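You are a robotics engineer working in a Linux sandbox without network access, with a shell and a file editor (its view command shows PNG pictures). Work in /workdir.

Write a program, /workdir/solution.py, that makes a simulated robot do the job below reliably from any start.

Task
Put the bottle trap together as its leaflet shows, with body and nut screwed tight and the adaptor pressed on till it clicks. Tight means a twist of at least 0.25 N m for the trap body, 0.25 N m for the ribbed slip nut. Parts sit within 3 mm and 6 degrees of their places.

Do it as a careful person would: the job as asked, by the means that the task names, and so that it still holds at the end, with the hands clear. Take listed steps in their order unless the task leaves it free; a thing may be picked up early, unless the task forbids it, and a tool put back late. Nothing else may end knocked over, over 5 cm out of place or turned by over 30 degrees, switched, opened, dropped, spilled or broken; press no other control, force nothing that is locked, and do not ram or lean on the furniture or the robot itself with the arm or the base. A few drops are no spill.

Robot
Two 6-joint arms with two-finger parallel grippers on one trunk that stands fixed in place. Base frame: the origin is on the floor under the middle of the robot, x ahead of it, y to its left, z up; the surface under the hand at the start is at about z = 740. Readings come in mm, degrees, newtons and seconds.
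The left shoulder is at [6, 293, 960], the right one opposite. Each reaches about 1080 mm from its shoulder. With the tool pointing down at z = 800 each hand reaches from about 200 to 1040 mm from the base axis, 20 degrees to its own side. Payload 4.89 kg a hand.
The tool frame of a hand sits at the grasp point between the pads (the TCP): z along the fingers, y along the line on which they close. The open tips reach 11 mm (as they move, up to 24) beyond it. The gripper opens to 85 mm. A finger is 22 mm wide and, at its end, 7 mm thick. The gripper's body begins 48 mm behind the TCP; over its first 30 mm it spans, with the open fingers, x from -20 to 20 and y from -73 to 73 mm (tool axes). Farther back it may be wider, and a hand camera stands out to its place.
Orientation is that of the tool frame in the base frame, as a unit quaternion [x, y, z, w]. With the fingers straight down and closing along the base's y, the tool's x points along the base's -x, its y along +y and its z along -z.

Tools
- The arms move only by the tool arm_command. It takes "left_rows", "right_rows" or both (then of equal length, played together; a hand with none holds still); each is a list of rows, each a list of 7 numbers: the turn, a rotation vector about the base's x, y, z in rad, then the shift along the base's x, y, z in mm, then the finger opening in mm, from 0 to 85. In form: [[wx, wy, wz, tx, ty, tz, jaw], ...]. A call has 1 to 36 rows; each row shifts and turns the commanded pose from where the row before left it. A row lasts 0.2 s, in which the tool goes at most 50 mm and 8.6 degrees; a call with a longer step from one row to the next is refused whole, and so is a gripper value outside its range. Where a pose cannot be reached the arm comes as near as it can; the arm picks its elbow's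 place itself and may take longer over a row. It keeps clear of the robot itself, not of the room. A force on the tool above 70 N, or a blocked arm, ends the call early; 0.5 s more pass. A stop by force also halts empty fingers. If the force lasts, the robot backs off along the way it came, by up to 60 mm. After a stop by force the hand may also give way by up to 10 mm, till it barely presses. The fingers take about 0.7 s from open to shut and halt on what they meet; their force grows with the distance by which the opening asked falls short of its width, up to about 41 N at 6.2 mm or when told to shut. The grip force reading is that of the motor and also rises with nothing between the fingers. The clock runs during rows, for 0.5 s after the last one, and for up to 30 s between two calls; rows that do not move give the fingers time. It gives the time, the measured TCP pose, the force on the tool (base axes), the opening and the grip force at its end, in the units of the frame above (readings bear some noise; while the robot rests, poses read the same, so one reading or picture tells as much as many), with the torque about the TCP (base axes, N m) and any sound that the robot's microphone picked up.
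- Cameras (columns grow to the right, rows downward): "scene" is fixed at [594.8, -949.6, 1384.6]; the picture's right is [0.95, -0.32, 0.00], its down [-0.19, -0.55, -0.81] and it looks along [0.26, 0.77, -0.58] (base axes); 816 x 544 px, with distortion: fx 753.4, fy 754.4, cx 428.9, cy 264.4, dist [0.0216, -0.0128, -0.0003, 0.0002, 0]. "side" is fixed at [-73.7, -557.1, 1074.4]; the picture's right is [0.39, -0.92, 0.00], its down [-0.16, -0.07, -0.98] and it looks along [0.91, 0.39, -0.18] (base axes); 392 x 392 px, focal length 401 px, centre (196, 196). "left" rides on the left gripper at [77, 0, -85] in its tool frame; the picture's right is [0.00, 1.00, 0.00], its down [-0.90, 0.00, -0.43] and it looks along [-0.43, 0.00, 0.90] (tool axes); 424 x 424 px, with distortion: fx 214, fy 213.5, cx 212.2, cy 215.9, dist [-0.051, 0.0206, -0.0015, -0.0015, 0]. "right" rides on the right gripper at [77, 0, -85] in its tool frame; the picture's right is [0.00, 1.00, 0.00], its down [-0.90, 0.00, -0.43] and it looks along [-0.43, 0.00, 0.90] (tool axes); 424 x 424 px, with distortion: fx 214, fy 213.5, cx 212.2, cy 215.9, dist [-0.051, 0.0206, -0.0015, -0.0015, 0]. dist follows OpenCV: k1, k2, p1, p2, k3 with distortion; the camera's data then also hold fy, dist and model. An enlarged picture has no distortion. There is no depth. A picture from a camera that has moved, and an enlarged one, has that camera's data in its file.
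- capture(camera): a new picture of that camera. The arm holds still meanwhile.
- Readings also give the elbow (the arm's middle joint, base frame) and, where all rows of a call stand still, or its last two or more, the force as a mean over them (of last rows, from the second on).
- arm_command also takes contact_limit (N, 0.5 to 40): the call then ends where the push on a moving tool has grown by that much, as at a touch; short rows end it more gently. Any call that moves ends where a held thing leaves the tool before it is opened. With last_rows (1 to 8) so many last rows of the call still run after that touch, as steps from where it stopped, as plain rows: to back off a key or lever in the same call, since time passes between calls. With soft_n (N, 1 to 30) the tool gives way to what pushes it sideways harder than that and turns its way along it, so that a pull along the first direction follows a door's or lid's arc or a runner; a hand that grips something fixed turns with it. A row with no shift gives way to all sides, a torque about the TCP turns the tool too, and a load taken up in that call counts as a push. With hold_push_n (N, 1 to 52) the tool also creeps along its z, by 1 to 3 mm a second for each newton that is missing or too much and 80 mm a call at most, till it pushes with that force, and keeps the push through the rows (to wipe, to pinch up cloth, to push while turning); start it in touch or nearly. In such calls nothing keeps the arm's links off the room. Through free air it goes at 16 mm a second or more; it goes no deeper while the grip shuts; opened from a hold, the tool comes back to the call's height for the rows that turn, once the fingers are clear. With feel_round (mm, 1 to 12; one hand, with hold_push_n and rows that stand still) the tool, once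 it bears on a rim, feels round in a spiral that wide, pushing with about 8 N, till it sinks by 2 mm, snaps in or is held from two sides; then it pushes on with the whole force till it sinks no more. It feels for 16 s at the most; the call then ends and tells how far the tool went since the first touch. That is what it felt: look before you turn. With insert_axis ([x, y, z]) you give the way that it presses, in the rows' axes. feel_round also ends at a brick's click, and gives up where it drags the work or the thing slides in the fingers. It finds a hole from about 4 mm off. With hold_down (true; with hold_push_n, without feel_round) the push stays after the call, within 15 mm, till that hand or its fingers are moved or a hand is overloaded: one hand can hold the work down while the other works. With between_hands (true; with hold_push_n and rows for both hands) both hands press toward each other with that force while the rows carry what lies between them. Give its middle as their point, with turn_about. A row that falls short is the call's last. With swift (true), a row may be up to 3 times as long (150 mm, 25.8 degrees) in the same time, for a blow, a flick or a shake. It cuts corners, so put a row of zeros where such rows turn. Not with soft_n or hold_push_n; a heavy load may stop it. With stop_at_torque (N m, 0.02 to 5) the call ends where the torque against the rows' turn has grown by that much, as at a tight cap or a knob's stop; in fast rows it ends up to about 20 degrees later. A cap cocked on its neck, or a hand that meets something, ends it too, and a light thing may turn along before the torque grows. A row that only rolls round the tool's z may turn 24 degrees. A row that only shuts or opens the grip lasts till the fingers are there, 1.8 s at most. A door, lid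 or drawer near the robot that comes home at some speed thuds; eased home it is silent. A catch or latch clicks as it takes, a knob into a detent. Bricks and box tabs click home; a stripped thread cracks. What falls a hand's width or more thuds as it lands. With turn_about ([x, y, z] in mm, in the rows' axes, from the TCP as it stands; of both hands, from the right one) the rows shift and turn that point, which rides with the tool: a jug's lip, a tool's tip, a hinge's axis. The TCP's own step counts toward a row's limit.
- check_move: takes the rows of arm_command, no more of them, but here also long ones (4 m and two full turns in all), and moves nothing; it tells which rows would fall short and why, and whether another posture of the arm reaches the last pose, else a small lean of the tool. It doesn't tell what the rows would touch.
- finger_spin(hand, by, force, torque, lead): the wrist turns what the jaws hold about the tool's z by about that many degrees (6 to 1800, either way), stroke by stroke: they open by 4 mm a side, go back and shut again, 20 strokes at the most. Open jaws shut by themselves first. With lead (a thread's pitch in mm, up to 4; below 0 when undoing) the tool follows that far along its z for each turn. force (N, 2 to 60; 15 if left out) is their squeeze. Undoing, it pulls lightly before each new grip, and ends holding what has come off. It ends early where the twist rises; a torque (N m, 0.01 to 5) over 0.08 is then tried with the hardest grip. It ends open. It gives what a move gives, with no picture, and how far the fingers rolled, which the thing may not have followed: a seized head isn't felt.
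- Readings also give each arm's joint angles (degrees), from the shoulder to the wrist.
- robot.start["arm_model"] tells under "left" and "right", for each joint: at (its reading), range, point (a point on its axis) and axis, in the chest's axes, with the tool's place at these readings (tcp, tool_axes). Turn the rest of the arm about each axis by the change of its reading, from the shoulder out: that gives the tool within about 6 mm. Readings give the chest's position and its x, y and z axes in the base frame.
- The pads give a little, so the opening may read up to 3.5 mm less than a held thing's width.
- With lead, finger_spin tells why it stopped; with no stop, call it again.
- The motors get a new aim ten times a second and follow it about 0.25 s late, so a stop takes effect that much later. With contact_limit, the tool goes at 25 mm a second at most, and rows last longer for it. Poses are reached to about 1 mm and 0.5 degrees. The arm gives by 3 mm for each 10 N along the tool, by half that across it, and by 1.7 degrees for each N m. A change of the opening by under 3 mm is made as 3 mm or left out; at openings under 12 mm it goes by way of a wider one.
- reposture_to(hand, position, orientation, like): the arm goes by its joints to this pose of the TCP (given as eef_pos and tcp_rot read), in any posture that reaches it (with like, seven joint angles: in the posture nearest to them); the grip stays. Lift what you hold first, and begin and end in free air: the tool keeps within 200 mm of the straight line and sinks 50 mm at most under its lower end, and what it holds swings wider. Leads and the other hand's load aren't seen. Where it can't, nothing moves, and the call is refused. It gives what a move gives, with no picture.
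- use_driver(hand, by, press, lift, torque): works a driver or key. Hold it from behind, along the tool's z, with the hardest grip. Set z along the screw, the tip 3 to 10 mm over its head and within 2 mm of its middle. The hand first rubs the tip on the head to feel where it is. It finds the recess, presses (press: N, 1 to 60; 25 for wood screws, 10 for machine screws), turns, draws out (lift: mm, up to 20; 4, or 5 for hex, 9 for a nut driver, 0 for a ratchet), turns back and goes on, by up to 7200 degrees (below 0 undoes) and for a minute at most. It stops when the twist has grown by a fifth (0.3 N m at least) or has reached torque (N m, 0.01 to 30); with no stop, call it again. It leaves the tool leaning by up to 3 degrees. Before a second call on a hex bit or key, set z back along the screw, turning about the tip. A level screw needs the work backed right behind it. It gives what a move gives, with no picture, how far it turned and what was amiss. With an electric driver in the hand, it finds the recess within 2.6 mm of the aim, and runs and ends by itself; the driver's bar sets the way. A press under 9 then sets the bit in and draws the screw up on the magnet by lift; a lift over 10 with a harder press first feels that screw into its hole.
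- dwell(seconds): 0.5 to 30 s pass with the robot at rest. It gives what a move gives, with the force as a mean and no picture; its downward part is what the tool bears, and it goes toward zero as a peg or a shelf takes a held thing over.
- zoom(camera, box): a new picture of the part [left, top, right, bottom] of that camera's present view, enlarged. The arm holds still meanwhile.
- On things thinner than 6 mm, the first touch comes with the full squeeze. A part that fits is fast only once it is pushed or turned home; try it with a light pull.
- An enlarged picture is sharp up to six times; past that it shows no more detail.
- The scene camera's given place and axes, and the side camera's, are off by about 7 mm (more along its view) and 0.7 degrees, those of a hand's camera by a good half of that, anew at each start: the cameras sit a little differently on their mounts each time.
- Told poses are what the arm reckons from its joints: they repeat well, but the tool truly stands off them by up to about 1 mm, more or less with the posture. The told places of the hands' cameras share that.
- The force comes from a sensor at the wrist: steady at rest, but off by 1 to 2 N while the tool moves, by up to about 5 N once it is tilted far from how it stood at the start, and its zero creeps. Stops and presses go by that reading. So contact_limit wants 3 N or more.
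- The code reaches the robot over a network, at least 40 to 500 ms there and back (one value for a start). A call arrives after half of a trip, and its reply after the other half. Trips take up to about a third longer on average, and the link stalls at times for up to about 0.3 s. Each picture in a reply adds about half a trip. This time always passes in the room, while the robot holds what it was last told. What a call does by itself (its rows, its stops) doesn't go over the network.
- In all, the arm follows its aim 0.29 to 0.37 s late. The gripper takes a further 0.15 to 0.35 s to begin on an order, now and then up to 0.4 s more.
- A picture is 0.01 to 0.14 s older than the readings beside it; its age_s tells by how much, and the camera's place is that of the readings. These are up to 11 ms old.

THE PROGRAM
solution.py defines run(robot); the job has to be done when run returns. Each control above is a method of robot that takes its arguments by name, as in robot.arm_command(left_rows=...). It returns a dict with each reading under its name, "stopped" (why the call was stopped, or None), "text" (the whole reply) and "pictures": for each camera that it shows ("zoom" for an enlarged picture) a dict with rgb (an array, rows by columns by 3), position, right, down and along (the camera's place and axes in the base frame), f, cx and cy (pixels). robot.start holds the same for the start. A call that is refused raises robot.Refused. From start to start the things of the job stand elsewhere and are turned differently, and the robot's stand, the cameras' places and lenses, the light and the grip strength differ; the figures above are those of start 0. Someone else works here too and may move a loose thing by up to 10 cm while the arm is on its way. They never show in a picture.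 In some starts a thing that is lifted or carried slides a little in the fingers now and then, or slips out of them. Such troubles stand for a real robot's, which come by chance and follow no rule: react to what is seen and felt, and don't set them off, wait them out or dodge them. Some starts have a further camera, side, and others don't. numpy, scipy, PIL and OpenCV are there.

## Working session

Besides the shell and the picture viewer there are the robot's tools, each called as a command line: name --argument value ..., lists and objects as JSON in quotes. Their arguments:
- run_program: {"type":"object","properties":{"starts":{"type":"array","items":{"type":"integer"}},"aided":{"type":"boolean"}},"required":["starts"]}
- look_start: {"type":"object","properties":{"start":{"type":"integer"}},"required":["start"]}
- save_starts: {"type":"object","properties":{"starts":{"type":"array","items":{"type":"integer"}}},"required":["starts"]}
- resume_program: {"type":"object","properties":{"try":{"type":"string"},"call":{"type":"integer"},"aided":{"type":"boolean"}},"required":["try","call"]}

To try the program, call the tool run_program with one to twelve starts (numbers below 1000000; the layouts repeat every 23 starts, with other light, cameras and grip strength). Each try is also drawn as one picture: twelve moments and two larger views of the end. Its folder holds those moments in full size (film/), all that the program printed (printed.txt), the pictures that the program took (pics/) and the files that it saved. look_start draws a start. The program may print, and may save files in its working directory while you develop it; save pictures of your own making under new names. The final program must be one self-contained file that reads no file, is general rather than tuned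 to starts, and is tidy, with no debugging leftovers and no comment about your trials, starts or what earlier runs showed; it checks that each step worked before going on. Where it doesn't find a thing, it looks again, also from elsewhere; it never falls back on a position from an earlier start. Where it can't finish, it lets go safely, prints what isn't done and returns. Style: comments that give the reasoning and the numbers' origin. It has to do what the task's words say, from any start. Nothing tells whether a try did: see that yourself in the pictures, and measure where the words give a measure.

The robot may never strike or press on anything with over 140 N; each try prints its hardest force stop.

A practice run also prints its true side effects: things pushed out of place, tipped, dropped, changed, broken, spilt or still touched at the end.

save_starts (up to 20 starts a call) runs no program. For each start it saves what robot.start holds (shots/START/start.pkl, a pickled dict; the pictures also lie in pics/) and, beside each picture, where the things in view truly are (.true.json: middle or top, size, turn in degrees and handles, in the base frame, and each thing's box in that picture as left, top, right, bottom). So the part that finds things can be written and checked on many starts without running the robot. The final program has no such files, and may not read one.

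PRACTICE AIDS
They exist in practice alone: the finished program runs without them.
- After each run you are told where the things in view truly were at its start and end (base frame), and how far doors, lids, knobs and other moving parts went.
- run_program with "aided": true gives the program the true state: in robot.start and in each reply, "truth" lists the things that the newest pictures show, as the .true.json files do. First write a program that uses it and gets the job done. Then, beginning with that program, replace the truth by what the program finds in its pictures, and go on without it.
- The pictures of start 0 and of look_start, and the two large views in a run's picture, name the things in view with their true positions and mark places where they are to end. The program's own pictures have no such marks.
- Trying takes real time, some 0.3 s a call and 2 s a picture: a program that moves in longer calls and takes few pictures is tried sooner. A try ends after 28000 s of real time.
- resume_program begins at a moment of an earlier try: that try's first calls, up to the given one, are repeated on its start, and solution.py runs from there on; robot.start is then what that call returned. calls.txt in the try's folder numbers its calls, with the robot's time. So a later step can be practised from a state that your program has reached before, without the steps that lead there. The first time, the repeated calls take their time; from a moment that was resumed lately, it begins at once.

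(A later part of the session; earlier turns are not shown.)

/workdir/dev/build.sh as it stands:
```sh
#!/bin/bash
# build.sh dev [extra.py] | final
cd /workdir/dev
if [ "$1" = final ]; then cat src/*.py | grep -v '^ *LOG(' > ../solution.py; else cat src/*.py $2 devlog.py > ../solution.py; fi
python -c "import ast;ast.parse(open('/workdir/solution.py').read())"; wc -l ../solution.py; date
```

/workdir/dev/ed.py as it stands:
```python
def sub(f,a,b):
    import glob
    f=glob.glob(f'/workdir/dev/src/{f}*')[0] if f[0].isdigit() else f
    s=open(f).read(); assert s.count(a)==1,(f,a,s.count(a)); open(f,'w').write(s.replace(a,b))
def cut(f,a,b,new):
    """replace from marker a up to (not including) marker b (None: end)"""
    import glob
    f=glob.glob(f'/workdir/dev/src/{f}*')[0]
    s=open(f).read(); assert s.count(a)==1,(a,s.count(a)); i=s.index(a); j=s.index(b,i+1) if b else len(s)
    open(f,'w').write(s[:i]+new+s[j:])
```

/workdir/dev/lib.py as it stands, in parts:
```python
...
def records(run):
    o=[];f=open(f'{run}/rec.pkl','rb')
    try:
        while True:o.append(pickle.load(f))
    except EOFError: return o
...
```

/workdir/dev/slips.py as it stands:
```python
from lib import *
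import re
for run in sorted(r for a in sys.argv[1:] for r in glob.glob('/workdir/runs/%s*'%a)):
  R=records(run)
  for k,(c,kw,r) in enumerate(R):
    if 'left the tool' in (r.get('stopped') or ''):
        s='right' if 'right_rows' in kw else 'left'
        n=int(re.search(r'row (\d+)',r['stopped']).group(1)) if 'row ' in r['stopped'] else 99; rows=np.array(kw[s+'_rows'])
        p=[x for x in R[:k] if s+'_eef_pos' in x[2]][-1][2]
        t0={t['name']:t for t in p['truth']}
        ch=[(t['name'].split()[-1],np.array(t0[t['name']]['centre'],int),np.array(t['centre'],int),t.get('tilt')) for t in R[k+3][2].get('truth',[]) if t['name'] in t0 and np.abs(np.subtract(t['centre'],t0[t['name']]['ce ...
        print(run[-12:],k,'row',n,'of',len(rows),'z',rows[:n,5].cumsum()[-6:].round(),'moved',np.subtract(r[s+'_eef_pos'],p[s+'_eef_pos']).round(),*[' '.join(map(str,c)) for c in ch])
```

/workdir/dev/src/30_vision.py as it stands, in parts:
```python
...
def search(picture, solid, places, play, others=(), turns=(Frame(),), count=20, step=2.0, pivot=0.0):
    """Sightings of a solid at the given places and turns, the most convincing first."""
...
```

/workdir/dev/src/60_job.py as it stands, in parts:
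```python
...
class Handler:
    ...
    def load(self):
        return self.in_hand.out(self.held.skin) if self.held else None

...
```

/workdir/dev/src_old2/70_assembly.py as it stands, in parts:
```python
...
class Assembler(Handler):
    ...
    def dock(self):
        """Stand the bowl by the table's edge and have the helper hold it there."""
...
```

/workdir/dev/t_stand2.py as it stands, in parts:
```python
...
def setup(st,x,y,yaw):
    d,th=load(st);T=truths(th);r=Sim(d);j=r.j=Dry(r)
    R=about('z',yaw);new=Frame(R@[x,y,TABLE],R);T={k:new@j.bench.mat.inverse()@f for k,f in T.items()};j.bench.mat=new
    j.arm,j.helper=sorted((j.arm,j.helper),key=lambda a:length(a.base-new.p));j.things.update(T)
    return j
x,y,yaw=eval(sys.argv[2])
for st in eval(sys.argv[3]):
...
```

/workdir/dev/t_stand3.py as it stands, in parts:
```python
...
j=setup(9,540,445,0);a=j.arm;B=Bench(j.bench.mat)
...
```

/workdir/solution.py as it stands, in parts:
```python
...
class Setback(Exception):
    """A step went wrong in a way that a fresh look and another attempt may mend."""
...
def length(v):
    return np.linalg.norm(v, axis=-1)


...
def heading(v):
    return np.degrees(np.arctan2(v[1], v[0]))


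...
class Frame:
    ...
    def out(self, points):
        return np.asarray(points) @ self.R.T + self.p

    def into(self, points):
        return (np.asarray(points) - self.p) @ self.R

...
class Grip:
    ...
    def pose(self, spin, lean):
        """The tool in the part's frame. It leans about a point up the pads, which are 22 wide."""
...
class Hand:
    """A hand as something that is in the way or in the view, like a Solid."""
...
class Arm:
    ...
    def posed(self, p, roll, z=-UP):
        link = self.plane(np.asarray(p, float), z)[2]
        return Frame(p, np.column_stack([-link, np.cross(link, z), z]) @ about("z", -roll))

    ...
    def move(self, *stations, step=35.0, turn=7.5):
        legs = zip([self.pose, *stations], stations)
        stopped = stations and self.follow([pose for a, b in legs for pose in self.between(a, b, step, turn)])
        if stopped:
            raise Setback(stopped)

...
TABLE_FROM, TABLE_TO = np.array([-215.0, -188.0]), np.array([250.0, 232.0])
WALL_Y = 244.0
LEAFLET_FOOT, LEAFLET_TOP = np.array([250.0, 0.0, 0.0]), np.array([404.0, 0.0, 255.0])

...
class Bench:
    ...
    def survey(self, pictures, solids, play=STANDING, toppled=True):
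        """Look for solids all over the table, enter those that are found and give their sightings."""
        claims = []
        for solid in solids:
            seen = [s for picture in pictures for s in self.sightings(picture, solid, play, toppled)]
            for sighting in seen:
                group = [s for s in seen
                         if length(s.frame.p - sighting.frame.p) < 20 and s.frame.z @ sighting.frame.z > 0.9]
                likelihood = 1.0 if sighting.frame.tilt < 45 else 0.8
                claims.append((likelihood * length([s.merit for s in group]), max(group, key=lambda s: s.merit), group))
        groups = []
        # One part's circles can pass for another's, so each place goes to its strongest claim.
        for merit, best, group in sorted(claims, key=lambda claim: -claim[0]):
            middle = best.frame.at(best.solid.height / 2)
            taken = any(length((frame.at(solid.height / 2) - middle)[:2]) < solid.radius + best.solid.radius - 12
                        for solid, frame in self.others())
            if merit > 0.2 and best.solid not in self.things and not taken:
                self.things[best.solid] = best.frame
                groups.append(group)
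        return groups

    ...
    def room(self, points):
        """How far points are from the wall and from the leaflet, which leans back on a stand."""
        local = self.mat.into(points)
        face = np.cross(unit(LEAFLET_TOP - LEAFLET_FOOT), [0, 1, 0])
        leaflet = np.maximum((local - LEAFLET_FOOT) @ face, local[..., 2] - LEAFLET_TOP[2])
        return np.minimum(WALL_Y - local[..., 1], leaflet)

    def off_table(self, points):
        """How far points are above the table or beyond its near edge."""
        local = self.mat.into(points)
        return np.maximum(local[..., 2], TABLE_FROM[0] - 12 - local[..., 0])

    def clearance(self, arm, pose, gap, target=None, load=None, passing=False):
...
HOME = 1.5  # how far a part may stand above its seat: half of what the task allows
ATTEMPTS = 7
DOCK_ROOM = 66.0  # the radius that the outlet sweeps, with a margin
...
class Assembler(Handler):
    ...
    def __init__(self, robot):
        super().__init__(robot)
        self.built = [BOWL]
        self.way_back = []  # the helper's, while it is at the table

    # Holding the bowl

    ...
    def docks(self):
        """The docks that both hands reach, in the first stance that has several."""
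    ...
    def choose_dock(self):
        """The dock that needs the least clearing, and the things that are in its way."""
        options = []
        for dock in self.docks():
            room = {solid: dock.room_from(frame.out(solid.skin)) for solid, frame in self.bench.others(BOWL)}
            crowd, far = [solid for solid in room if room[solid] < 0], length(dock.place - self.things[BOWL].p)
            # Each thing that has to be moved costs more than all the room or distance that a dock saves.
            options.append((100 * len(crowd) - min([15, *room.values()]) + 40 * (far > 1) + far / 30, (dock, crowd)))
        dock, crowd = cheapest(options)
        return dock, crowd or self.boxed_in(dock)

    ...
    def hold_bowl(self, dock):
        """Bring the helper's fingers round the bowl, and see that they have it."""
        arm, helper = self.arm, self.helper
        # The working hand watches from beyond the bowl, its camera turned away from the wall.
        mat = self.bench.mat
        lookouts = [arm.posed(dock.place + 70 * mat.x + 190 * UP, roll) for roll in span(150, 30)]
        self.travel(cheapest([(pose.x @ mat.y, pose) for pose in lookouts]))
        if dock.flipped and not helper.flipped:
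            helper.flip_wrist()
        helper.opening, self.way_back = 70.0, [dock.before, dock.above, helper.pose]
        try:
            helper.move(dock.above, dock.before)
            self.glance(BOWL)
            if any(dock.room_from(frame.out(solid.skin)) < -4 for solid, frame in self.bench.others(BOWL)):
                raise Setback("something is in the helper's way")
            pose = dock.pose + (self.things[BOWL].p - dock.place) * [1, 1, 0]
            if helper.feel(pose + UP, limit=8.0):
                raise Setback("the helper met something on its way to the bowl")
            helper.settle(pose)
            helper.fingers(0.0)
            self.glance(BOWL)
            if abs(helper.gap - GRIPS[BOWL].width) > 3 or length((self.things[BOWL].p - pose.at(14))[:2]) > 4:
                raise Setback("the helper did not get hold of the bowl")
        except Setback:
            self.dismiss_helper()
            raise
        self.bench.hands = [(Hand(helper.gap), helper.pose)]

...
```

View /workdir/runs/036_start1003/film.png

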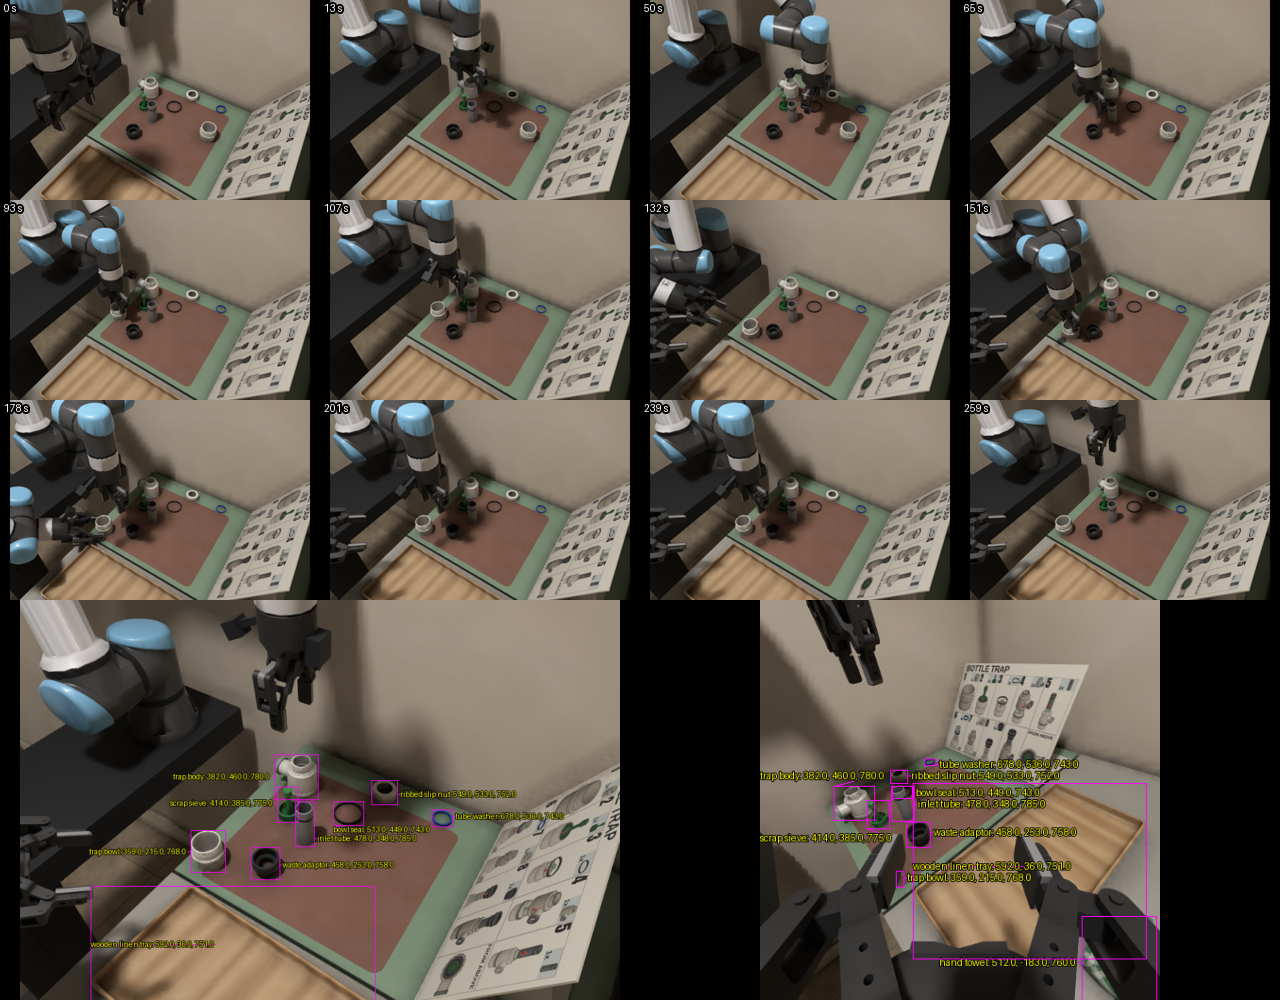

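```bash
cd /workdir/runs/036_start1003; ls film pics | tr '\n' ' '; tail -n 45 calls.txt | tr '\n' ';'; cat /tmp/a.txt /tmp/b.txt | wc -l; grep -h '!!!\|Error' /tmp/a.txt /tmp/b.txt; grep -h "^\(9\|13\|14\|16\|17\) " /tmp/a.txt /tmp/b.txt | sort -n | cut -c1-70; python - <<'E'
import json,glob
for f in glob.glob('/workdir/shots/14/pics/*scene*.true.json'):
    d=json.load(open(f))
    for t in (d if isinstance(d,list) else d.get('things',d)):
        if 'tray' in str(t) or 'towel' in str(t): print(t)
E
```

```text
film: 00_0s.png 01_13s.png 02_50s.png 03_65s.png 04_93s.png 05_107s.png 06_132s.png 07_151s.png 08_178s.png 09_201s.png 10_239s.png 11_259s.png  pics: 000_left.json 000_left.png 000_right.json 000_right.png 000_scene.json 000_scene.png 000_side.json 000_side.png 005_left.json 005_left.png 008_left.json 008_left.png 011_left.json 011_left.png 015_zoom.json 015_zoom.png 017_zoom.json 017_zoom.png 020_zoom.json 020_zoom.png 022_zoom.json 022_zoom.png 025_zoom.json 025_zoom.png 027_zoom.json 027_zoom.png 031_left.json 031_left.png 032_zoom.json 032_zoom.png 037_zoom.json 037_zoom.png 041_zoom.json 041_zoom.png 054_left.json 054_left.png 061_left.json 061_left.png 062_zoom.json 062_zoom.png 066_left.json 066_left.png 067_zoom.json 067_zoom.png 073_zoom.json 073_zoom.png 075_zoom.json 075_zoom.png 085_left.json 085_left.png 093_left.json 093_left.png 100_left.json 100_left.png 108_left.json 108_left.png 115_left.json 115_left.png 51 141.8 s zoom;52 146.7 s arm_command;53 148.1 s arm_command;54 150.9 s arm_command;55 152.9 s arm_command;56 153.2 s zoom;57 155.8 s arm_command;58 156.1 s zoom;59 157.9 s arm_command;60 159.8 s arm_command;61 161.7 s arm_command;62 163.5 s arm_command;63 166.8 s arm_command;64 168.6 s arm_command;65 172.0 s arm_command;66 172.3 s capture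;67 177.5 s arm_command;68 179.9 s arm_command;69 183.2 s arm_command;70 186.2 s arm_command;71 189.6 s arm_command;72 189.9 s capture;73 194.9 s arm_command;74 197.3 s arm_command;75 200.7 s arm_command;76 203.9 s arm_command;77 207.3 s arm_command;78 207.6 s capture;79 212.7 s arm_command;80 214.8 s arm_command;81 218.2 s arm_command;82 221.4 s arm_command;83 224.8 s arm_command;84 225.1 s capture;85 230.4 s arm_command;86 232.7 s arm_command;87 236.1 s arm_command;88 239.2 s arm_command;89 242.6 s arm_command;90 242.9 s capture;91 248.0 s arm_command;92 250.4 s arm_command;93 253.8 s arm_command;94 255.2 s arm_command;95 258.8 s arm_command;184
9 l adaptor0 bowl0 dock-99/40 r-6 t122 sieve16 seal16 | 347s cpu 40
9 l bowl0 dock-108/40 r-6 t122 sieve16 seal16 | 329s cpu 18
9 l bowl0 dock-126/40 r-5 t122 sieve16 seal16 body16 | 348s cpu 21
9 l bowl0 dock-126/40 r-5 t122 sieve16 seal16 nut8 | 349s cpu 18
9 l bowl0 dock-126/40 r-5 t122 sieve16 seal8 | 328s cpu 16
9 l bowl0 dock-135/40 r-5 t122 sieve16 seal16 | 326s cpu 18
9 l bowl0 dock-99/40 r-6 t122 sieve16 seal16 | 324s cpu 30
9 l bowl0 dock-99/40 r-6 t122 sieve16 seal16 | 325s cpu 17
13 l body0 bowl0 dock-54/40 r-4 t122 sieve24 | 320s cpu 17
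13 l body0 bowl0 dock-81/40 r-4 t122 sieve16 | 314s cpu 19
13 l body0 bowl0 dock-81/40 r-4 t122 sieve24 | 316s cpu 17
13 l body0 bowl16 dock-53/40 r-4 t122 sieve24 | 317s cpu 20
13 l body0 bowl16 dock-53/40 r-4 t122 sieve24 | 323s cpu 22
13 l body0 bowl16 dock-53/40 r-4 t122 sieve24 | 323s cpu 24
13 l body0 bowl16 dock-89/40 r-4 t122 sieve24 | 320s cpu 18
13 l body0 bowl24 dock-53/40 r-4 t122 sieve24 | 322s cpu 18
14 l adaptor0 bowl0 dock-54/50 r-3 t108 seal0 washer32 nut32 | 373s cp
14 l bowl0 dock-54/50 r-3 t108 seal0 body16 washer32 nut16 | 370s cpu 
14 l bowl0 dock-54/50 r-3 t108 seal0 washer32 nut32 | 351s cpu 17
14 l bowl0 dock-54/50 r-3 t108 seal0 washer32 nut32 | 351s cpu 21
14 l bowl0 dock-54/50 r-3 t108 seal0 washer32 nut8 | 356s cpu 17
14 l bowl0 dock-54/50 r-3 t108 seal8 washer32 nut32 | 349s cpu 17
14 l bowl16 dock-53/50 r-3 t108 seal0 washer32 nut32 | 358s cpu 17
14 l bowl8 dock-54/50 r-3 t108 seal0 body8 washer32 nut32 | 375s cpu 2
16 l adaptor0 bowl0 dock-45/50 r0 t108 seal24 | 326s cpu 24
16 l adaptor0 bowl16 dock-134/50 r1 t108 seal24 | 330s cpu 21
16 l adaptor0 bowl16 dock-98/40 r-3 t122 seal24 | 327s cpu 20
16 l adaptor0 bowl16 dock-98/40 r-3 t122 seal24 | 330s cpu 20
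16 l adaptor0 bowl8 dock-98/40 r-3 t122 seal24 washer0 | 351s cpu 21
16 l adaptor0 bowl8 dock-98/40 r-3 t122 seal24 | 325s cpu 18
16 l adaptor0 bowl8 dock-98/40 r-3 t122 seal8 | 323s cpu 20
16 l sieve0 adaptor0 bowl8 dock-107/50 r0 t108 seal16 | 343s cpu 27
17 l adaptor0 bowl0 dock-117/25 r-10 t139 sieve16 seal16 body8 | 362s 
17 l bowl0 dock-135/40 r-3 t122 sieve16 seal16 body8 | 339s cpu 17
17 l bowl0 dock-45/39 r-4 t122 sieve16 body8 | 327s cpu 18
17 l bowl0 dock-45/39 r-4 t122 sieve16 seal16 body8 | 343s cpu 18
17 l bowl0 dock-45/39 r-4 t122 sieve16 seal16 body8 | 345s cpu 19
17 l bowl0 dock-45/39 r-4 t122 sieve16 seal16 body8 | 345s cpu 26
17 l bowl0 dock-45/39 r-4 t122 sieve16 seal16 body8 | 347s cpu 19
17 l bowl0 dock-45/39 r-4 t122 sieve16 seal16 | 320s cpu 17
{'name': 'wooden linen tray', 'centre': [580.0, 30.0, 751.0], 'size': [210.0, 440.0, 22.0], 'yaw': -90.0, 'tilt': 0, 'foot_top_z': [740.0, 762.0], 'box': [42, 366, 457, 552]}
{'name': 'hand towel', 'centre': [512.0, -183.0, 760.0], 'corners': [[375.0, -285.0, 741.0], [577.0, -256.0, 744.0], [598.0, -100.0, 742.0], [494.0, -98.0, 751.0]], 'top_z': 802.0, 'own_corners': [[606.0, -142.0, 741.0], [519.0, -99.0, 741.0], [403.0, -292.0, 741.0], [510.0, -159.0, 768.0]], 'lies_open': 0.24}
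```

```bash
cd /workdir/dev; cp ../solution.py final_036.py; python - <<'E'
from ed import *
sub('40','''LEAFLET_FOOT, LEAFLET_TOP =''','''TRAY_CORNER = np.array([-180.0, -210.0, 22.0])  # the nearest top corner of the linen tray beside the table
LEAFLET_FOOT, LEAFLET_TOP =''')
sub('40','''        """How far points are above the table or beyond its near edge."""
        local = self.mat.into(points)
        return np.maximum(local[..., 2], TABLE_FROM[0] - 12 - local[..., 0])
''','''        """How far points are above the table or beyond its near edge, and clear of the tray."""
        local = self.mat.into(points)
        tray = ((local - TRAY_CORNER) * [-1, 1, 1] - [12, 12, 0]).max(axis=-1)
        return np.minimum(tray, np.maximum(local[..., 2], TABLE_FROM[0] - 12 - local[..., 0]))
''')
sub('40','''                likelihood = 1.0 if sighting.frame.tilt < 45 else 0.8
''','''                # A part that has fallen mostly still stands, and hardly ever on its head.
                likelihood = 0.8 if sighting.frame.lies else 1.0 if sighting.frame.tilt < 90 else 0.6
''')
sub('70','''        self.way_back = []  # the helper's, while it is at the table
''','''        self.way_back = []  # the helper's, while it is at the table
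        self.snags = []  # places of the bowl at which the helper has met something
''')
sub('70','''            options.append((100 * len(crowd) - min([15, *room.values()]) + 40 * (far > 1) + far / 30, (dock, crowd)))
''','''            cost = 100 * len(crowd) - min([15, *room.values()]) + 40 * (far > 1) + far / 30
            options.append((cost + 300 * sum(length(dock.place - snag) < 30 for snag in self.snags), (dock, crowd)))
''')
sub('70','''                raise Setback("the helper met something''','''                self.snags.append(dock.place)
                raise Setback("the helper met something''')
sub('70','ATTEMPTS = 7','ATTEMPTS = 9')
E
python - <<'E'
s=open('t_stand2.py').read()
a=s.index("x,y,yaw=eval")
open('t_stand3.py','w').write(s[:a]+'''
for x,y,yaw in ((540,345,0),(590,395,0),(640,345,0),(690,395,0),(540,395,0),(540,445,0),(590,445,0),(740,345,-45),(740,495,-45),(890,345,-45)):
    o=[];j=setup(9,x,y,yaw);j.helper.move(j.helper.posed([330,.36*j.helper.base[1],1100],0));M=j.bench.mat
    try: D=j.docks()
    except Setback as e: print(x,y,e);continue
    def tr(d):
        l=M.into(d.pose.out(Hand(70).skin));return length(((l-TRAY_CORNER)*[-1,1,1]).clip(0)).min()
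    print(x,y,yaw,' '.join('%d/%d:%d'%(round(M.into(d.place)[1]),round(heading(d.pose.z@M.R)),tr(d)) for d in D[:24]))
''')
E
python t_stand3.py 0
```

```text
540 345 0 -81/40:15 -72/40:23 -63/40:31 -54/40:40 -45/40:49 -72/50:19 -63/50:28 -54/50:37 -45/50:46
590 395 0 -81/40:15 -72/50:19 -63/50:28 -54/50:37 -45/50:46 -36/50:55
640 345 0 -81/40:15 -72/40:23 -63/40:31 -54/40:40 -45/40:49 -72/50:19 -63/50:28 -54/50:37 -45/50:46 -36/50:55 -27/50:64
690 395 0 -81/40:15 -72/50:19 -63/50:28 -54/50:37 -45/50:46
540 395 0 -81/40:15
540 445 there is no place that both hands reach
590 445 0 -72/50:19
740 345 -45 -117/0:22 -108/0:30 -99/0:39 -90/0:48 -81/0:56 -72/0:65 -63/0:74 -54/0:83 -45/0:92 -36/0:101 -27/0:110 -18/0:119 -9/0:128 0/0:137 9/0:146 18/0:155 27/0:164 36/0:173 45/0:182 54/0:191
740 495 -45 -117/0:22 -108/0:30 -99/0:39 -90/0:48 -81/0:56 -72/0:65 -63/0:74 -54/0:83 -45/0:92 -36/0:101 -27/0:110 -18/0:119 -9/0:128 0/0:137 9/0:146 18/0:155 27/0:164 36/0:173 45/0:182 54/0:191 63/0:200 72/0:209
890 345 -45 -117/0:22 -108/0:30 -99/0:39 -90/0:48 -81/0:56 -72/0:65 -63/0:74 -54/0:83 -45/0:92 -36/0:101 -27/0:110 -18/0:119 -9/0:128 0/0:137 9/0:146 18/0:155 27/0:164 36/0:173 45/0:182 54/0:191
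```

```bash
cd /workdir/dev; python - <<'E'
from lib import *
import re
for r in sorted(glob.glob('/workdir/runs/0[23]*')):
    n=int(r.split('start')[1].split('_')[0])
    if n%23 not in(9,13,14,16,17) or not os.path.exists(r+'/rec.pkl'): continue
    R=records(r);tr=[t['centre'] for k,kw,x in R for t in (x.get('truth') or []) if 'tray' in t['name']]
    d=[l.strip()[:60] for l in open(r+'/log.txt') if l.startswith('dock')]
    if tr and d:
        p=np.array(re.search(r'\[(.*?)\]',d[-1]).group(1).split(),float)
        print(r[-14:],n%23,tr[0],tr[-1],(p[:2]-tr[0][:2]+[40,-315]).round(),d[-1][-12:])
E
```

```text
uns/021_start9 9 [630.0, 80.0, 751.0] [630.0, 80.0, 751.0] [-154. -128.] 2 740.01] []
ns/025_start14 14 [580.0, 30.0, 751.0] [580.0, 30.0, 751.0] [-166.  -49.] 0.] 50.00 []
ns/026_start14 14 [580.0, 30.0, 751.0] [580.0, 30.0, 751.0] [-164.  -48.] 09] 50.00 []
ns/028_start14 14 [580.0, 30.0, 751.0] [580.0, 30.0, 751.0] [-161.  -49.] 0.] 40.00 []
ns/029_start40 17 [680.0, 30.0, 751.0] [680.0, 30.0, 751.0] [-165.  -40.] . ] 40.00 []
ns/030_start40 17 [680.0, 30.0, 751.0] [680.0, 30.0, 751.0] [-165.  -40.] . ] 40.00 []
ns/032_start55 9 [630.0, 80.0, 751.0] [630.0, 80.0, 751.0] [-164.  -78.] . ] 40.00 []
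ns/033_start59 13 [680.0, 30.0, 751.0] [680.0, 30.0, 751.0] [-165.  -40.] . ] 40.00 []
ns/033_start62 16 [730.0, 80.0, 751.0] [730.0, 80.0, 751.0] [-163.  -96.] . ] 40.00 []
ns/034_start83 14 [580.0, 30.0, 751.0] [580.0, 30.0, 751.0] [-181.  -49.] . ] 50.00 []
ns/034_start86 17 [680.0, 30.0, 751.0] [680.0, 30.0, 751.0] [-161.  -40.] . ] 40.00 []
```

```bash
cd /workdir/dev; python - <<'E'
from ed import *
sub('40','((local - TRAY_CORNER) * [-1, 1, 1] - [12, 12, 0]).max(axis=-1)','((local - TRAY_CORNER) * [-1, 1, 1]).max(axis=-1)')
E
python t_stand3.py 0 | cut -c1-150; ./build.sh dev; python -c "
print([n for n in range(2000,2060) if n%23 in (9,13,14,16,17)])"
```

```text
540 345 0 -90/40:8 -81/40:15 -72/40:23 -63/40:31 -54/40:40 -45/40:49 -90/50:3 -81/50:10 -72/50:19 -63/50:28 -54/50:37 -45/50:46
590 395 0 -90/40:8 -81/40:15 -90/50:3 -81/50:10 -72/50:19 -63/50:28 -54/50:37 -45/50:46 -36/50:55
640 345 0 -90/40:8 -81/40:15 -72/40:23 -63/40:31 -54/40:40 -45/40:49 -90/50:3 -81/50:10 -72/50:19 -63/50:28 -54/50:37 -45/50:46 -36/50:55 -27/50:64
690 395 0 -90/40:8 -81/40:15 -90/50:3 -81/50:10 -72/50:19 -63/50:28 -54/50:37 -45/50:46
540 395 0 -90/40:8 -81/40:15
540 445 there is no place that both hands reach
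590 445 0 -90/50:3 -81/50:10 -72/50:19
740 345 -45 -135/0:10 -126/0:14 -117/0:22 -108/0:30 -99/0:39 -90/0:48 -81/0:56 -72/0:65 -63/0:74 -54/0:83 -45/0:92 -36/0:101 -27/0:110 -18/0:119 -9/0:
740 495 -45 -135/0:10 -126/0:14 -117/0:22 -108/0:30 -99/0:39 -90/0:48 -81/0:56 -72/0:65 -63/0:74 -54/0:83 -45/0:92 -36/0:101 -27/0:110 -18/0:119 -9/0:
890 345 -45 -135/0:10 -126/0:14 -117/0:22 -108/0:30 -99/0:39 -90/0:48 -81/0:56 -72/0:65 -63/0:74 -54/0:83 -45/0:92 -36/0:101 -27/0:110 -18/0:119 -9/0:
1848 ../solution.py
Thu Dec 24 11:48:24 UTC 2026
[2010, 2014, 2015, 2017, 2018, 2033, 2037, 2038, 2040, 2041, 2056]
```

run_program --starts '[1003,2010,2014,2015,2017,2018,2033,2037,2038,2040]' --aided true

```text
start 1003: the program ran to its end; ended at 690 s after 270 calls; force stops 0; side effects: none; picture: runs/037_start1003/film.png
truly, at the start (base frame, mm): trap bowl middle [688.0, 388.0, 768.0], turned 18.0 degrees; scrap sieve middle [414.0, 385.0, 775.0], turned -168.0 degrees; bowl seal middle [513.0, 449.0, 743.0], turned -90.0 degrees; inlet tube middle [478.0, 348.0, 785.0], turned -36.0 degrees; tube washer middle [678.0, 536.0, 743.0], turned -51.0 degrees; trap body middle [382.0, 460.0, 780.0], turned 176.0 degrees; ribbed slip nut middle [549.0, 533.0, 752.0], turned -121.0 degrees; waste adaptor middle [458.0, 253.0, 758.0], turned -77.0 degrees; wooden linen tray middle [580.0, 30.0, 751.0], turned -90.0 degrees; hand towel middle [512.0, -183.0, 760.0], its own corners [[606.0, -142.0, 741.0], [519.0, -99.0, 741.0], [403.0, -292.0, 741.0], [510.0, -159.0, 768.0]], 24% lying open
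truly, at the end (base frame, mm): trap bowl middle [360.0, 298.0, 768.0], turned 18.0 degrees; scrap sieve middle [359.0, 298.0, 779.0], turned 88.0 degrees; bowl seal middle [359.0, 298.0, 777.0], turned 153.0 degrees; inlet tube middle [360.0, 298.0, 884.0], turned -51.0 degrees; tube washer middle [360.0, 298.0, 864.0], turned -170.0 degrees; trap body middle [350.0, 308.0, 821.0], turned 134.0 degrees; ribbed slip nut middle [360.0, 298.0, 860.0], turned 136.0 degrees; waste adaptor middle [360.0, 298.0, 931.0], turned -90.0 degrees; wooden linen tray middle [580.0, 30.0, 751.0], turned -90.0 degrees; hand towel middle [512.0, -183.0, 760.0], its own corners [[606.0, -142.0, 741.0], [519.0, -99.0, 741.0], [403.0, -292.0, 741.0], [510.0, -159.0, 768.0]], 24% lying open

start 2010: the program ran to its end; ended at 725 s after 285 calls; force stops 0; side effects: none; picture: runs/037_start2010/film.png
truly, at the start (base frame, mm): trap bowl middle [674.0, 323.0, 768.0], turned -13.0 degrees; scrap sieve middle [461.0, 568.0, 775.0], turned -66.0 degrees; bowl seal middle [612.0, 556.0, 743.0], turned 24.0 degrees; inlet tube middle [599.0, 412.0, 785.0], turned -34.0 degrees; tube washer middle [777.0, 278.0, 743.0], turned -42.0 degrees; trap body middle [744.0, 474.0, 780.0], turned -14.0 degrees; ribbed slip nut middle [533.0, 455.0, 752.0], turned -99.0 degrees; waste adaptor middle [478.0, 364.0, 758.0], turned -48.0 degrees; wooden linen tray middle [630.0, 80.0, 751.0], turned -90.0 degrees; hand towel middle [562.0, -133.0, 760.0], its own corners [[656.0, -92.0, 741.0], [569.0, -49.0, 741.0], [453.0, -242.0, 741.0], [560.0, -109.0, 768.0]], 24% lying open
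truly, at the end (base frame, mm): trap bowl middle [427.0, 317.0, 768.0], turned -14.0 degrees; scrap sieve middle [427.0, 318.0, 779.0], turned -157.0 degrees; bowl seal middle [427.0, 317.0, 777.0], turned -103.0 degrees; inlet tube middle [426.0, 318.0, 884.0], turned -79.0 degrees; tube washer middle [427.0, 317.0, 864.0], turned -18.0 degrees; trap body middle [434.0, 305.0, 821.0], turned -57.0 degrees; ribbed slip nut middle [427.0, 317.0, 860.0], turned -166.0 degrees; waste adaptor middle [426.0, 318.0, 931.0], turned -90.0 degrees; hand towel middle [562.0, -133.0, 760.0], its own corners [[656.0, -92.0, 741.0], [569.0, -49.0, 741.0], [453.0, -242.0, 741.0], [560.0, -109.0, 768.0]], 24% lying open; wooden linen tray middle [630.0, 80.0, 751.0], turned -90.0 degrees
Trying again: the nut is not in the fingers.

start 2014: the program ran to its end; ended at 677 s after 306 calls; force stops 0; side effects: none; picture: runs/037_start2014/film.png
truly, at the start (base frame, mm): trap bowl middle [761.0, 464.0, 768.0], turned -121.0 degrees; scrap sieve middle [538.0, 523.0, 775.0], turned 104.0 degrees; bowl seal middle [531.0, 419.0, 743.0], turned -115.0 degrees; inlet tube middle [620.0, 273.0, 785.0], turned 110.0 degrees; tube washer middle [808.0, 226.0, 743.0], turned 103.0 degrees; trap body middle [484.0, 283.0, 780.0], turned 64.0 degrees; ribbed slip nut middle [791.0, 318.0, 752.0], turned -129.0 degrees; waste adaptor middle [668.0, 360.0, 758.0], turned 162.0 degrees; wooden linen tray middle [680.0, 30.0, 751.0], turned -90.0 degrees; hand towel middle [612.0, -183.0, 760.0], its own corners [[706.0, -142.0, 741.0], [619.0, -99.0, 741.0], [503.0, -292.0, 741.0], [610.0, -159.0, 768.0]], 24% lying open
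truly, at the end (base frame, mm): trap bowl middle [480.0, 301.0, 768.0], turned -142.0 degrees; scrap sieve middle [480.0, 301.0, 779.0], turned 12.0 degrees; bowl seal middle [479.0, 301.0, 777.0], turned -116.0 degrees; inlet tube middle [480.0, 300.0, 884.0], turned 151.0 degrees; tube washer middle [479.0, 300.0, 864.0], turned 91.0 degrees; trap body middle [489.0, 312.0, 821.0], turned 50.0 degrees; ribbed slip nut middle [480.0, 301.0, 860.0], turned 149.0 degrees; waste adaptor middle [480.0, 300.0, 931.0], turned 132.0 degrees; hand towel middle [612.0, -183.0, 760.0], its own corners [[706.0, -142.0, 741.0], [619.0, -99.0, 741.0], [503.0, -292.0, 741.0], [610.0, -159.0, 768.0]], 24% lying open; wooden linen tray middle [680.0, 30.0, 751.0], turned -90.0 degrees
Trying again: stopped in row 17 (left hand): the held thing left the tool; the commanded pose is now the measured one.
The washer does not show at its seat.
Trying again: the nut is not in the fingers.

start 2015: the program ran to its end; ended at 646 s after 269 calls; force stops 0; side effects: none; picture: runs/037_start2015/film.png
truly, at the start (base frame, mm): trap bowl middle [688.0, 388.0, 768.0], turned 18.0 degrees; scrap sieve middle [414.0, 385.0, 775.0], turned -168.0 degrees; bowl seal middle [513.0, 449.0, 743.0], turned -90.0 degrees; inlet tube middle [478.0, 348.0, 785.0], turned -36.0 degrees; tube washer middle [678.0, 536.0, 743.0], turned -51.0 degrees; trap body middle [382.0, 460.0, 780.0], turned 176.0 degrees; ribbed slip nut middle [549.0, 533.0, 752.0], turned -121.0 degrees; waste adaptor middle [458.0, 253.0, 758.0], turned -77.0 degrees; wooden linen tray middle [580.0, 30.0, 751.0], turned -90.0 degrees; hand towel middle [512.0, -183.0, 760.0], its own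 corners [[606.0, -142.0, 741.0], [519.0, -99.0, 741.0], [403.0, -292.0, 741.0], [510.0, -159.0, 768.0]], 24% lying open
truly, at the end (base frame, mm): trap bowl middle [358.0, 295.0, 768.0], turned 14.0 degrees; scrap sieve middle [357.0, 295.0, 779.0], turned 83.0 degrees; bowl seal middle [358.0, 294.0, 777.0], turned 151.0 degrees; inlet tube middle [358.0, 295.0, 884.0], turned -98.0 degrees; tube washer middle [358.0, 295.0, 864.0], turned -158.0 degrees; trap body middle [349.0, 306.0, 821.0], turned 130.0 degrees; ribbed slip nut middle [358.0, 295.0, 860.0], turned 116.0 degrees; waste adaptor middle [358.0, 295.0, 931.0], turned -90.0 degrees; wooden linen tray middle [580.0, 30.0, 751.0], turned -90.0 degrees; hand towel middle [512.0, -183.0, 760.0], its own corners [[606.0, -142.0, 741.0], [519.0, -99.0, 741.0], [403.0, -292.0, 741.0], [510.0, -159.0, 768.0]], 24% lying open

start 2017: the program ran to its end; ended at 647 s after 272 calls; force stops 0; side effects: none; picture: runs/037_start2017/film.png
truly, at the start (base frame, mm): trap bowl middle [556.0, 526.0, 768.0], turned 113.0 degrees; scrap sieve middle [738.0, 338.0, 775.0], turned -166.0 degrees; bowl seal middle [685.0, 557.0, 743.0], turned 10.0 degrees; inlet tube middle [646.0, 315.0, 785.0], turned -22.0 degrees; tube washer middle [701.0, 438.0, 743.0], turned -97.0 degrees; trap body middle [804.0, 424.0, 780.0], turned -16.0 degrees; ribbed slip nut middle [876.0, 277.0, 752.0], turned 53.0 degrees; waste adaptor middle [533.0, 325.0, 758.0], turned 65.0 degrees; hand towel middle [662.0, -132.0, 760.0], its own corners [[756.0, -92.0, 741.0], [669.0, -49.0, 741.0], [553.0, -242.0, 741.0], [660.0, -108.0, 768.0]], 24% lying open; wooden linen tray middle [730.0,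 80.0, 751.0], turned -90.0 degrees
truly, at the end (base frame, mm): trap bowl middle [511.0, 359.0, 768.0], turned 91.0 degrees; scrap sieve middle [510.0, 360.0, 779.0], turned 139.0 degrees; bowl seal middle [511.0, 359.0, 777.0], turned -115.0 degrees; inlet tube middle [510.0, 359.0, 884.0], turned -22.0 degrees; tube washer middle [510.0, 360.0, 864.0], turned -113.0 degrees; trap body middle [523.0, 352.0, 821.0], turned -30.0 degrees; ribbed slip nut middle [511.0, 359.0, 860.0], turned 44.0 degrees; waste adaptor middle [510.0, 359.0, 931.0], turned 66.0 degrees; hand towel middle [662.0, -132.0, 760.0], its own corners [[756.0, -92.0, 741.0], [669.0, -49.0, 741.0], [553.0, -242.0, 741.0], [660.0, -108.0, 768.0]], 24% lying open; wooden linen tray middle [730.0, 80.0, 751.0], turned -90.0 degrees

start 2018: the program ran to its end; ended at 687 s after 304 calls; force stops 0; side effects: none; picture: runs/037_start2018/film.png
truly, at the start (base frame, mm): trap bowl middle [757.0, 336.0, 768.0], turned 128.0 degrees; scrap sieve middle [609.0, 458.0, 775.0], turned -96.0 degrees; bowl seal middle [732.0, 477.0, 743.0], turned 70.0 degrees; inlet tube middle [602.0, 211.0, 785.0], turned -31.0 degrees; tube washer middle [710.0, 258.0, 743.0], turned 7.0 degrees; trap body middle [536.0, 424.0, 780.0], turned -96.0 degrees; ribbed slip nut middle [618.0, 379.0, 752.0], turned 158.0 degrees; waste adaptor middle [530.0, 231.0, 758.0], turned -9.0 degrees; wooden linen tray middle [680.0, 30.0, 751.0], turned -90.0 degrees; hand towel middle [612.0, -183.0, 760.0], its own corners [[706.0, -142.0, 741.0], [619.0, -99.0, 741.0], [503.0, -292.0, 741.0], [610.0, -159.0, 768.0]], 24% lying open
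truly, at the end (base frame, mm): trap bowl middle [460.0, 323.0, 768.0], turned 127.0 degrees; scrap sieve middle [461.0, 324.0, 779.0], turned -172.0 degrees; bowl seal middle [460.0, 323.0, 777.0], turned -44.0 degrees; inlet tube middle [459.0, 323.0, 884.0], turned -77.0 degrees; tube washer middle [460.0, 324.0, 864.0], turned 6.0 degrees; trap body middle [446.0, 326.0, 821.0], turned 170.0 degrees; ribbed slip nut middle [460.0, 323.0, 860.0], turned 125.0 degrees; waste adaptor middle [459.0, 323.0, 931.0], turned -158.0 degrees; hand towel middle [612.0, -183.0, 760.0], its own corners [[706.0, -142.0, 741.0], [619.0, -99.0, 741.0], [503.0, -292.0, 741.0], [610.0, -159.0, 768.0]], 24% lying open; wooden linen tray middle [680.0, 30.0, 751.0], turned -90.0 degrees
Trying again: stopped in row 6 (left hand): the held thing left the tool; the commanded pose is now the measured one.
Trying again: stopped in row 8 (left hand): the held thing left the tool; the commanded pose is now the measured one.
Trying again: something has been moved.

start 2033: the program ran to its end; ended at 682 s after 301 calls; force stops 0; side effects: none; picture: runs/037_start2033/film.png
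truly, at the start (base frame, mm): trap bowl middle [674.0, 323.0, 768.0], turned -13.0 degrees; scrap sieve middle [461.0, 568.0, 775.0], turned -66.0 degrees; bowl seal middle [612.0, 556.0, 743.0], turned 24.0 degrees; inlet tube middle [599.0, 412.0, 785.0], turned -34.0 degrees; tube washer middle [777.0, 278.0, 743.0], turned -42.0 degrees; trap body middle [744.0, 474.0, 780.0], turned -14.0 degrees; ribbed slip nut middle [533.0, 455.0, 752.0], turned -99.0 degrees; waste adaptor middle [478.0, 364.0, 758.0], turned -48.0 degrees; wooden linen tray middle [630.0, 80.0, 751.0], turned -90.0 degrees; hand towel middle [562.0, -133.0, 760.0], its own corners [[656.0, -92.0, 741.0], [569.0, -49.0, 741.0], [453.0, -242.0, 741.0], [560.0, -109.0, 768.0]], 24% lying open
truly, at the end (base frame, mm): trap bowl middle [428.0, 318.0, 768.0], turned -13.0 degrees; scrap sieve middle [427.0, 318.0, 779.0], turned -156.0 degrees; bowl seal middle [427.0, 319.0, 777.0], turned -105.0 degrees; inlet tube middle [428.0, 318.0, 884.0], turned -58.0 degrees; tube washer middle [428.0, 318.0, 864.0], turned -38.0 degrees; trap body middle [440.0, 312.0, 821.0], turned -26.0 degrees; ribbed slip nut middle [428.0, 318.0, 860.0], turned -137.0 degrees; waste adaptor middle [428.0, 318.0, 931.0], turned -88.0 degrees; hand towel middle [562.0, -133.0, 760.0], its own corners [[656.0, -92.0, 741.0], [569.0, -49.0, 741.0], [453.0, -242.0, 741.0], [560.0, -109.0, 768.0]], 24% lying open; wooden linen tray middle [630.0, 80.0, 751.0], turned -90.0 degrees
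Trying again: stopped in row 6 (left hand): the held thing left the tool; the commanded pose is now the measured one.
Trying again: the washer is not in the fingers.

start 2037: the program ran to its end; ended at 665 s after 248 calls; force stops 0; side effects: none; picture: runs/037_start2037/film.png
truly, at the start (base frame, mm): trap bowl middle [761.0, 464.0, 768.0], turned -121.0 degrees; scrap sieve middle [538.0, 523.0, 775.0], turned 104.0 degrees; bowl seal middle [531.0, 419.0, 743.0], turned -115.0 degrees; inlet tube middle [620.0, 273.0, 785.0], turned 110.0 degrees; tube washer middle [808.0, 226.0, 743.0], turned 103.0 degrees; trap body middle [484.0, 283.0, 780.0], turned 64.0 degrees; ribbed slip nut middle [791.0, 318.0, 752.0], turned -129.0 degrees; waste adaptor middle [668.0, 360.0, 758.0], turned 162.0 degrees; wooden linen tray middle [680.0, 30.0, 751.0], turned -90.0 degrees; hand towel middle [612.0, -183.0, 760.0], its own corners [[706.0, -142.0, 741.0], [619.0, -99.0, 741.0], [503.0, -292.0, 741.0], [610.0, -159.0, 768.0]], 24% lying open
truly, at the end (base frame, mm): trap bowl middle [477.0, 302.0, 768.0], turned -140.0 degrees; scrap sieve middle [477.0, 302.0, 779.0], turned 14.0 degrees; bowl seal middle [477.0, 302.0, 777.0], turned -126.0 degrees; inlet tube middle [477.0, 302.0, 884.0], turned 111.0 degrees; tube washer middle [477.0, 302.0, 864.0], turned 111.0 degrees; trap body middle [483.0, 315.0, 821.0], turned 65.0 degrees; ribbed slip nut middle [477.0, 302.0, 860.0], turned -157.0 degrees; waste adaptor middle [477.0, 302.0, 931.0], turned 147.0 degrees; hand towel middle [612.0, -183.0, 760.0], its own corners [[706.0, -142.0, 741.0], [619.0, -99.0, 741.0], [503.0, -292.0, 741.0], [610.0, -159.0, 768.0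]], 24% lying open; wooden linen tray middle [680.0, 30.0, 751.0], turned -90.0 degrees

start 2038: the program ran to its end; ended at 761 s after 298 calls; force stops 0; side effects: none; picture: runs/037_start2038/film.png
truly, at the start (base frame, mm): trap bowl middle [688.0, 388.0, 768.0], turned 18.0 degrees; scrap sieve middle [414.0, 385.0, 775.0], turned -168.0 degrees; bowl seal middle [513.0, 449.0, 743.0], turned -90.0 degrees; inlet tube middle [478.0, 348.0, 785.0], turned -36.0 degrees; tube washer middle [678.0, 536.0, 743.0], turned -51.0 degrees; trap body middle [382.0, 460.0, 780.0], turned 176.0 degrees; ribbed slip nut middle [549.0, 533.0, 752.0], turned -121.0 degrees; waste adaptor middle [458.0, 253.0, 758.0], turned -77.0 degrees; wooden linen tray middle [580.0, 30.0, 751.0], turned -90.0 degrees; hand towel middle [512.0, -183.0, 760.0], its own corners [[606.0, -142.0, 741.0], [519.0, -99.0, 741.0], [403.0, -292.0, 741.0], [510.0, -159.0, 768.0]], 24% lying open
truly, at the end (base frame, mm): trap bowl middle [359.0, 296.0, 768.0], turned 16.0 degrees; scrap sieve middle [359.0, 296.0, 779.0], turned 87.0 degrees; bowl seal middle [359.0, 295.0, 777.0], turned 160.0 degrees; inlet tube middle [359.0, 296.0, 884.0], turned -24.0 degrees; tube washer middle [359.0, 295.0, 864.0], turned -175.0 degrees; trap body middle [350.0, 307.0, 821.0], turned 127.0 degrees; ribbed slip nut middle [359.0, 296.0, 860.0], turned 120.0 degrees; waste adaptor middle [359.0, 296.0, 931.0], turned -90.0 degrees; wooden linen tray middle [580.0, 30.0, 751.0], turned -90.0 degrees; hand towel middle [512.0, -183.0, 760.0], its own corners [[606.0, -142.0, 741.0], [519.0, -99.0, 741.0], [403.0, -292.0, 741.0], [510.0, -159.0, 768.0]], 24% lying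 open
Trying again: stopped in row 8 (left hand): the held thing left the tool; the commanded pose is now the measured one.
Trying again: the body is not home.

start 2040: the program ran to its end; ended at 707 s after 271 calls; force stops 0; side effects: none; picture: runs/037_start2040/film.png
truly, at the start (base frame, mm): trap bowl middle [557.0, 526.0, 768.0], turned 113.0 degrees; scrap sieve middle [739.0, 338.0, 775.0], turned -166.0 degrees; bowl seal middle [686.0, 557.0, 743.0], turned 10.0 degrees; inlet tube middle [646.0, 314.0, 785.0], turned -22.0 degrees; tube washer middle [701.0, 438.0, 743.0], turned -97.0 degrees; trap body middle [805.0, 424.0, 780.0], turned -16.0 degrees; ribbed slip nut middle [877.0, 277.0, 752.0], turned 53.0 degrees; waste adaptor middle [534.0, 325.0, 758.0], turned 65.0 degrees; hand towel middle [662.0, -133.0, 760.0], its own corners [[756.0, -92.0, 741.0], [669.0, -49.0, 741.0], [553.0, -242.0, 741.0], [660.0, -109.0, 768.0]], 24% lying open; wooden linen tray middle [730.0, 80.0, 751.0], turned -90.0 degrees
truly, at the end (base frame, mm): trap bowl middle [512.0, 354.0, 768.0], turned 90.0 degrees; scrap sieve middle [511.0, 355.0, 779.0], turned 146.0 degrees; bowl seal middle [512.0, 354.0, 777.0], turned -104.0 degrees; inlet tube middle [511.0, 354.0, 884.0], turned -26.0 degrees; trap body middle [524.0, 347.0, 821.0], turned -31.0 degrees; ribbed slip nut middle [512.0, 354.0, 860.0], turned 9.0 degrees; waste adaptor middle [511.0, 354.0, 931.0], turned 68.0 degrees; hand towel middle [662.0, -133.0, 760.0], its own corners [[756.0, -92.0, 741.0], [669.0, -49.0, 741.0], [553.0, -242.0, 741.0], [660.0, -109.0, 768.0]], 24% lying open; wooden linen tray middle [730.0, 80.0, 751.0], turned -90.0 degrees
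Trying again: stopped in row 16 (left hand): the held thing left the tool; the commanded pose is now the measured one.
```

```bash
cd /workdir/dev; grep -h "washer\|SETBACK" ../runs/037_start2040/log.txt | cut -c1-250; echo; grep -h -B7 -A6 "SETBACK the body is not" ../runs/037_start2038/log.txt | cut -c1-280; python slips.py 037; python - <<'E'
from lib import *
R=records('../runs/037_start2040')
print([(i,t['centre'],t['tilt']) for i,(k,kw,x) in enumerate(R) for t in (x.get('truth') or []) if 'washer' in t['name']][-4:],len(R))
E
```

```text
survey [('sieve', 3, 0.58), ('body', 3, 0.38), ('washer', 3, 0.41), ('bowl', 3, 0.38), ('nut', 2, 0.37), ('adaptor', 3, 0.3), ('tube', 3, 0.28), ('seal', 2, 0.36)]
picked washer [ 0.05 0.2 -0.18] lean 0.03 roll -13.65 | #181 t455 z768.2 F[1.1, 0.2, -0.3] Tz0.00 g13.7/0  
 held washer 0.71 0.71 moved [-0.36 0.18 0.15] axis [-0.17 -0.23] v30
 held washer 0.78 0.78 moved [-0.12 -0.04 0.16] axis [-0.12 -0.17] v31
put washer proud -1.12 [ -1.06 1.95 184.81] | #190 t473 z953.3 F[1.2, 0.2, 1.4] Tz0.01 g13.7/0  the force on the tool chang 
 seat washer 0.65 0.94 0.56 -0.51 {washer [511, 353] y-102.0 t0 [861, 868]}
SETBACK stopped in row 16 (left hand): the held thing left the tool; the commanded pose is now the measured one | #204 t504 z790.0 F[0.9, -0.1, 0.5] Tz0.00 g39.6/0  the held thing left the too  {nut [735, 318] y31.0 t0 [740, 763]}

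 carry 105.16 6.38
 trap (0.27 0.60 1.00 [-0.15 0.06 0.06] 0.60) v17
 rim bowl 0.79 [ 0.62 0.02 56.4 ] 0.62
 held body 0.68 0.68 moved [-1.31 0.61 0.89] axis [1.34 0.14] v18
 held body 0.65 0.65 moved [-0.02 -0.03 0.02] axis [1.36 0.16] v19
put body proud -0.32 [ 0.63 0.33 46.68] | #136 t307 z875.6 F[-0.4, -0.3, 1] Tz0.01 g39.9/22  the force on the tool chang 
spin None 804.00 None 871.40 {bowl [359, 296] y18.0 t0 [740, 796]} {body [350, 307] y131.0 t0 [781, 861]}
SETBACK the body is not home | #138 t307 z871.4 F[0.1, -0.5, -0.2] Tz0.00 g60.4/0  the force on the tool chang  {body [350, 307] y131.0 t0 [781, 861]}
 gauge body -0.56 | #143 t384 z884.8 F[-0.9, 0.2, 1.2] Tz0.01 g27.1/0  the force on the tool chang  {body [350, 307] y131.0 t0 [781, 861]}
spin the twist at the wrist rose to the torque asked for 0.00 None 867.00 {bowl [359, 296] y18.0 t0 [740, 796]} {body [350, 307] y131.0 t0 [781, 861]}
 gauge body -0.96 | #156 t418 z884.4 F[-0.1, -0.1, 0.8] Tz0.02 g27.1/0  the force on the tool chang  {body [350, 307] y131.0 t0 [781, 861]}
 outlet (0.56 131.55) {body [350, 307] y131.0 t0 [781, 861]}
 inspect tube 0.15 (100.13 0.73 [-0.24 -0.01 -0.19]) v20
 inspect tube 179.85 (58.93 0.60 [-0.34 -0.07 -0.11]) v21
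37_start2014 75 row 17 of 21 z [-0. -0. -0. -0. -0. -0.] moved [ 175. -105.    0.] sieve [537 523 796] [672 439 775] 0
37_start2018 124 row 6 of 6 z [ 4.  8. 13. 17. 21. 21.] moved [-0.  0. 21.] body [536 424 780] [541 453 780] 0
37_start2018 144 row 8 of 22 z [ 0.  0.  0.  0.  0. 12.] moved [ 78. -24.   6.] body [541 453 801] [598 463 780] 0
37_start2033 146 row 6 of 6 z [ 4.  8. 13. 17. 21. 21.] moved [-0.  0. 20.] body [745 473 780] [732 467 780] 0
37_start2038 81 row 8 of 9 z [-0. -0. -0. -0. -0. -0.] moved [ 21. -10.  -0.] seal [513 448 756] [525 438 743] 0
37_start2040 204 row 16 of 36 z [-0. -0. -0. -0. -0. -0.] moved [-181.   51.    1.] nut [876 276 765] [735 318 752] 0
[(268, [511.0, 354.0, 864.0], 0), (269, [511.0, 354.0, 864.0], 0), (270, [511.0, 354.0, 864.0], 0), (271, [511.0, 354.0, 864.0], 0)] 272
```

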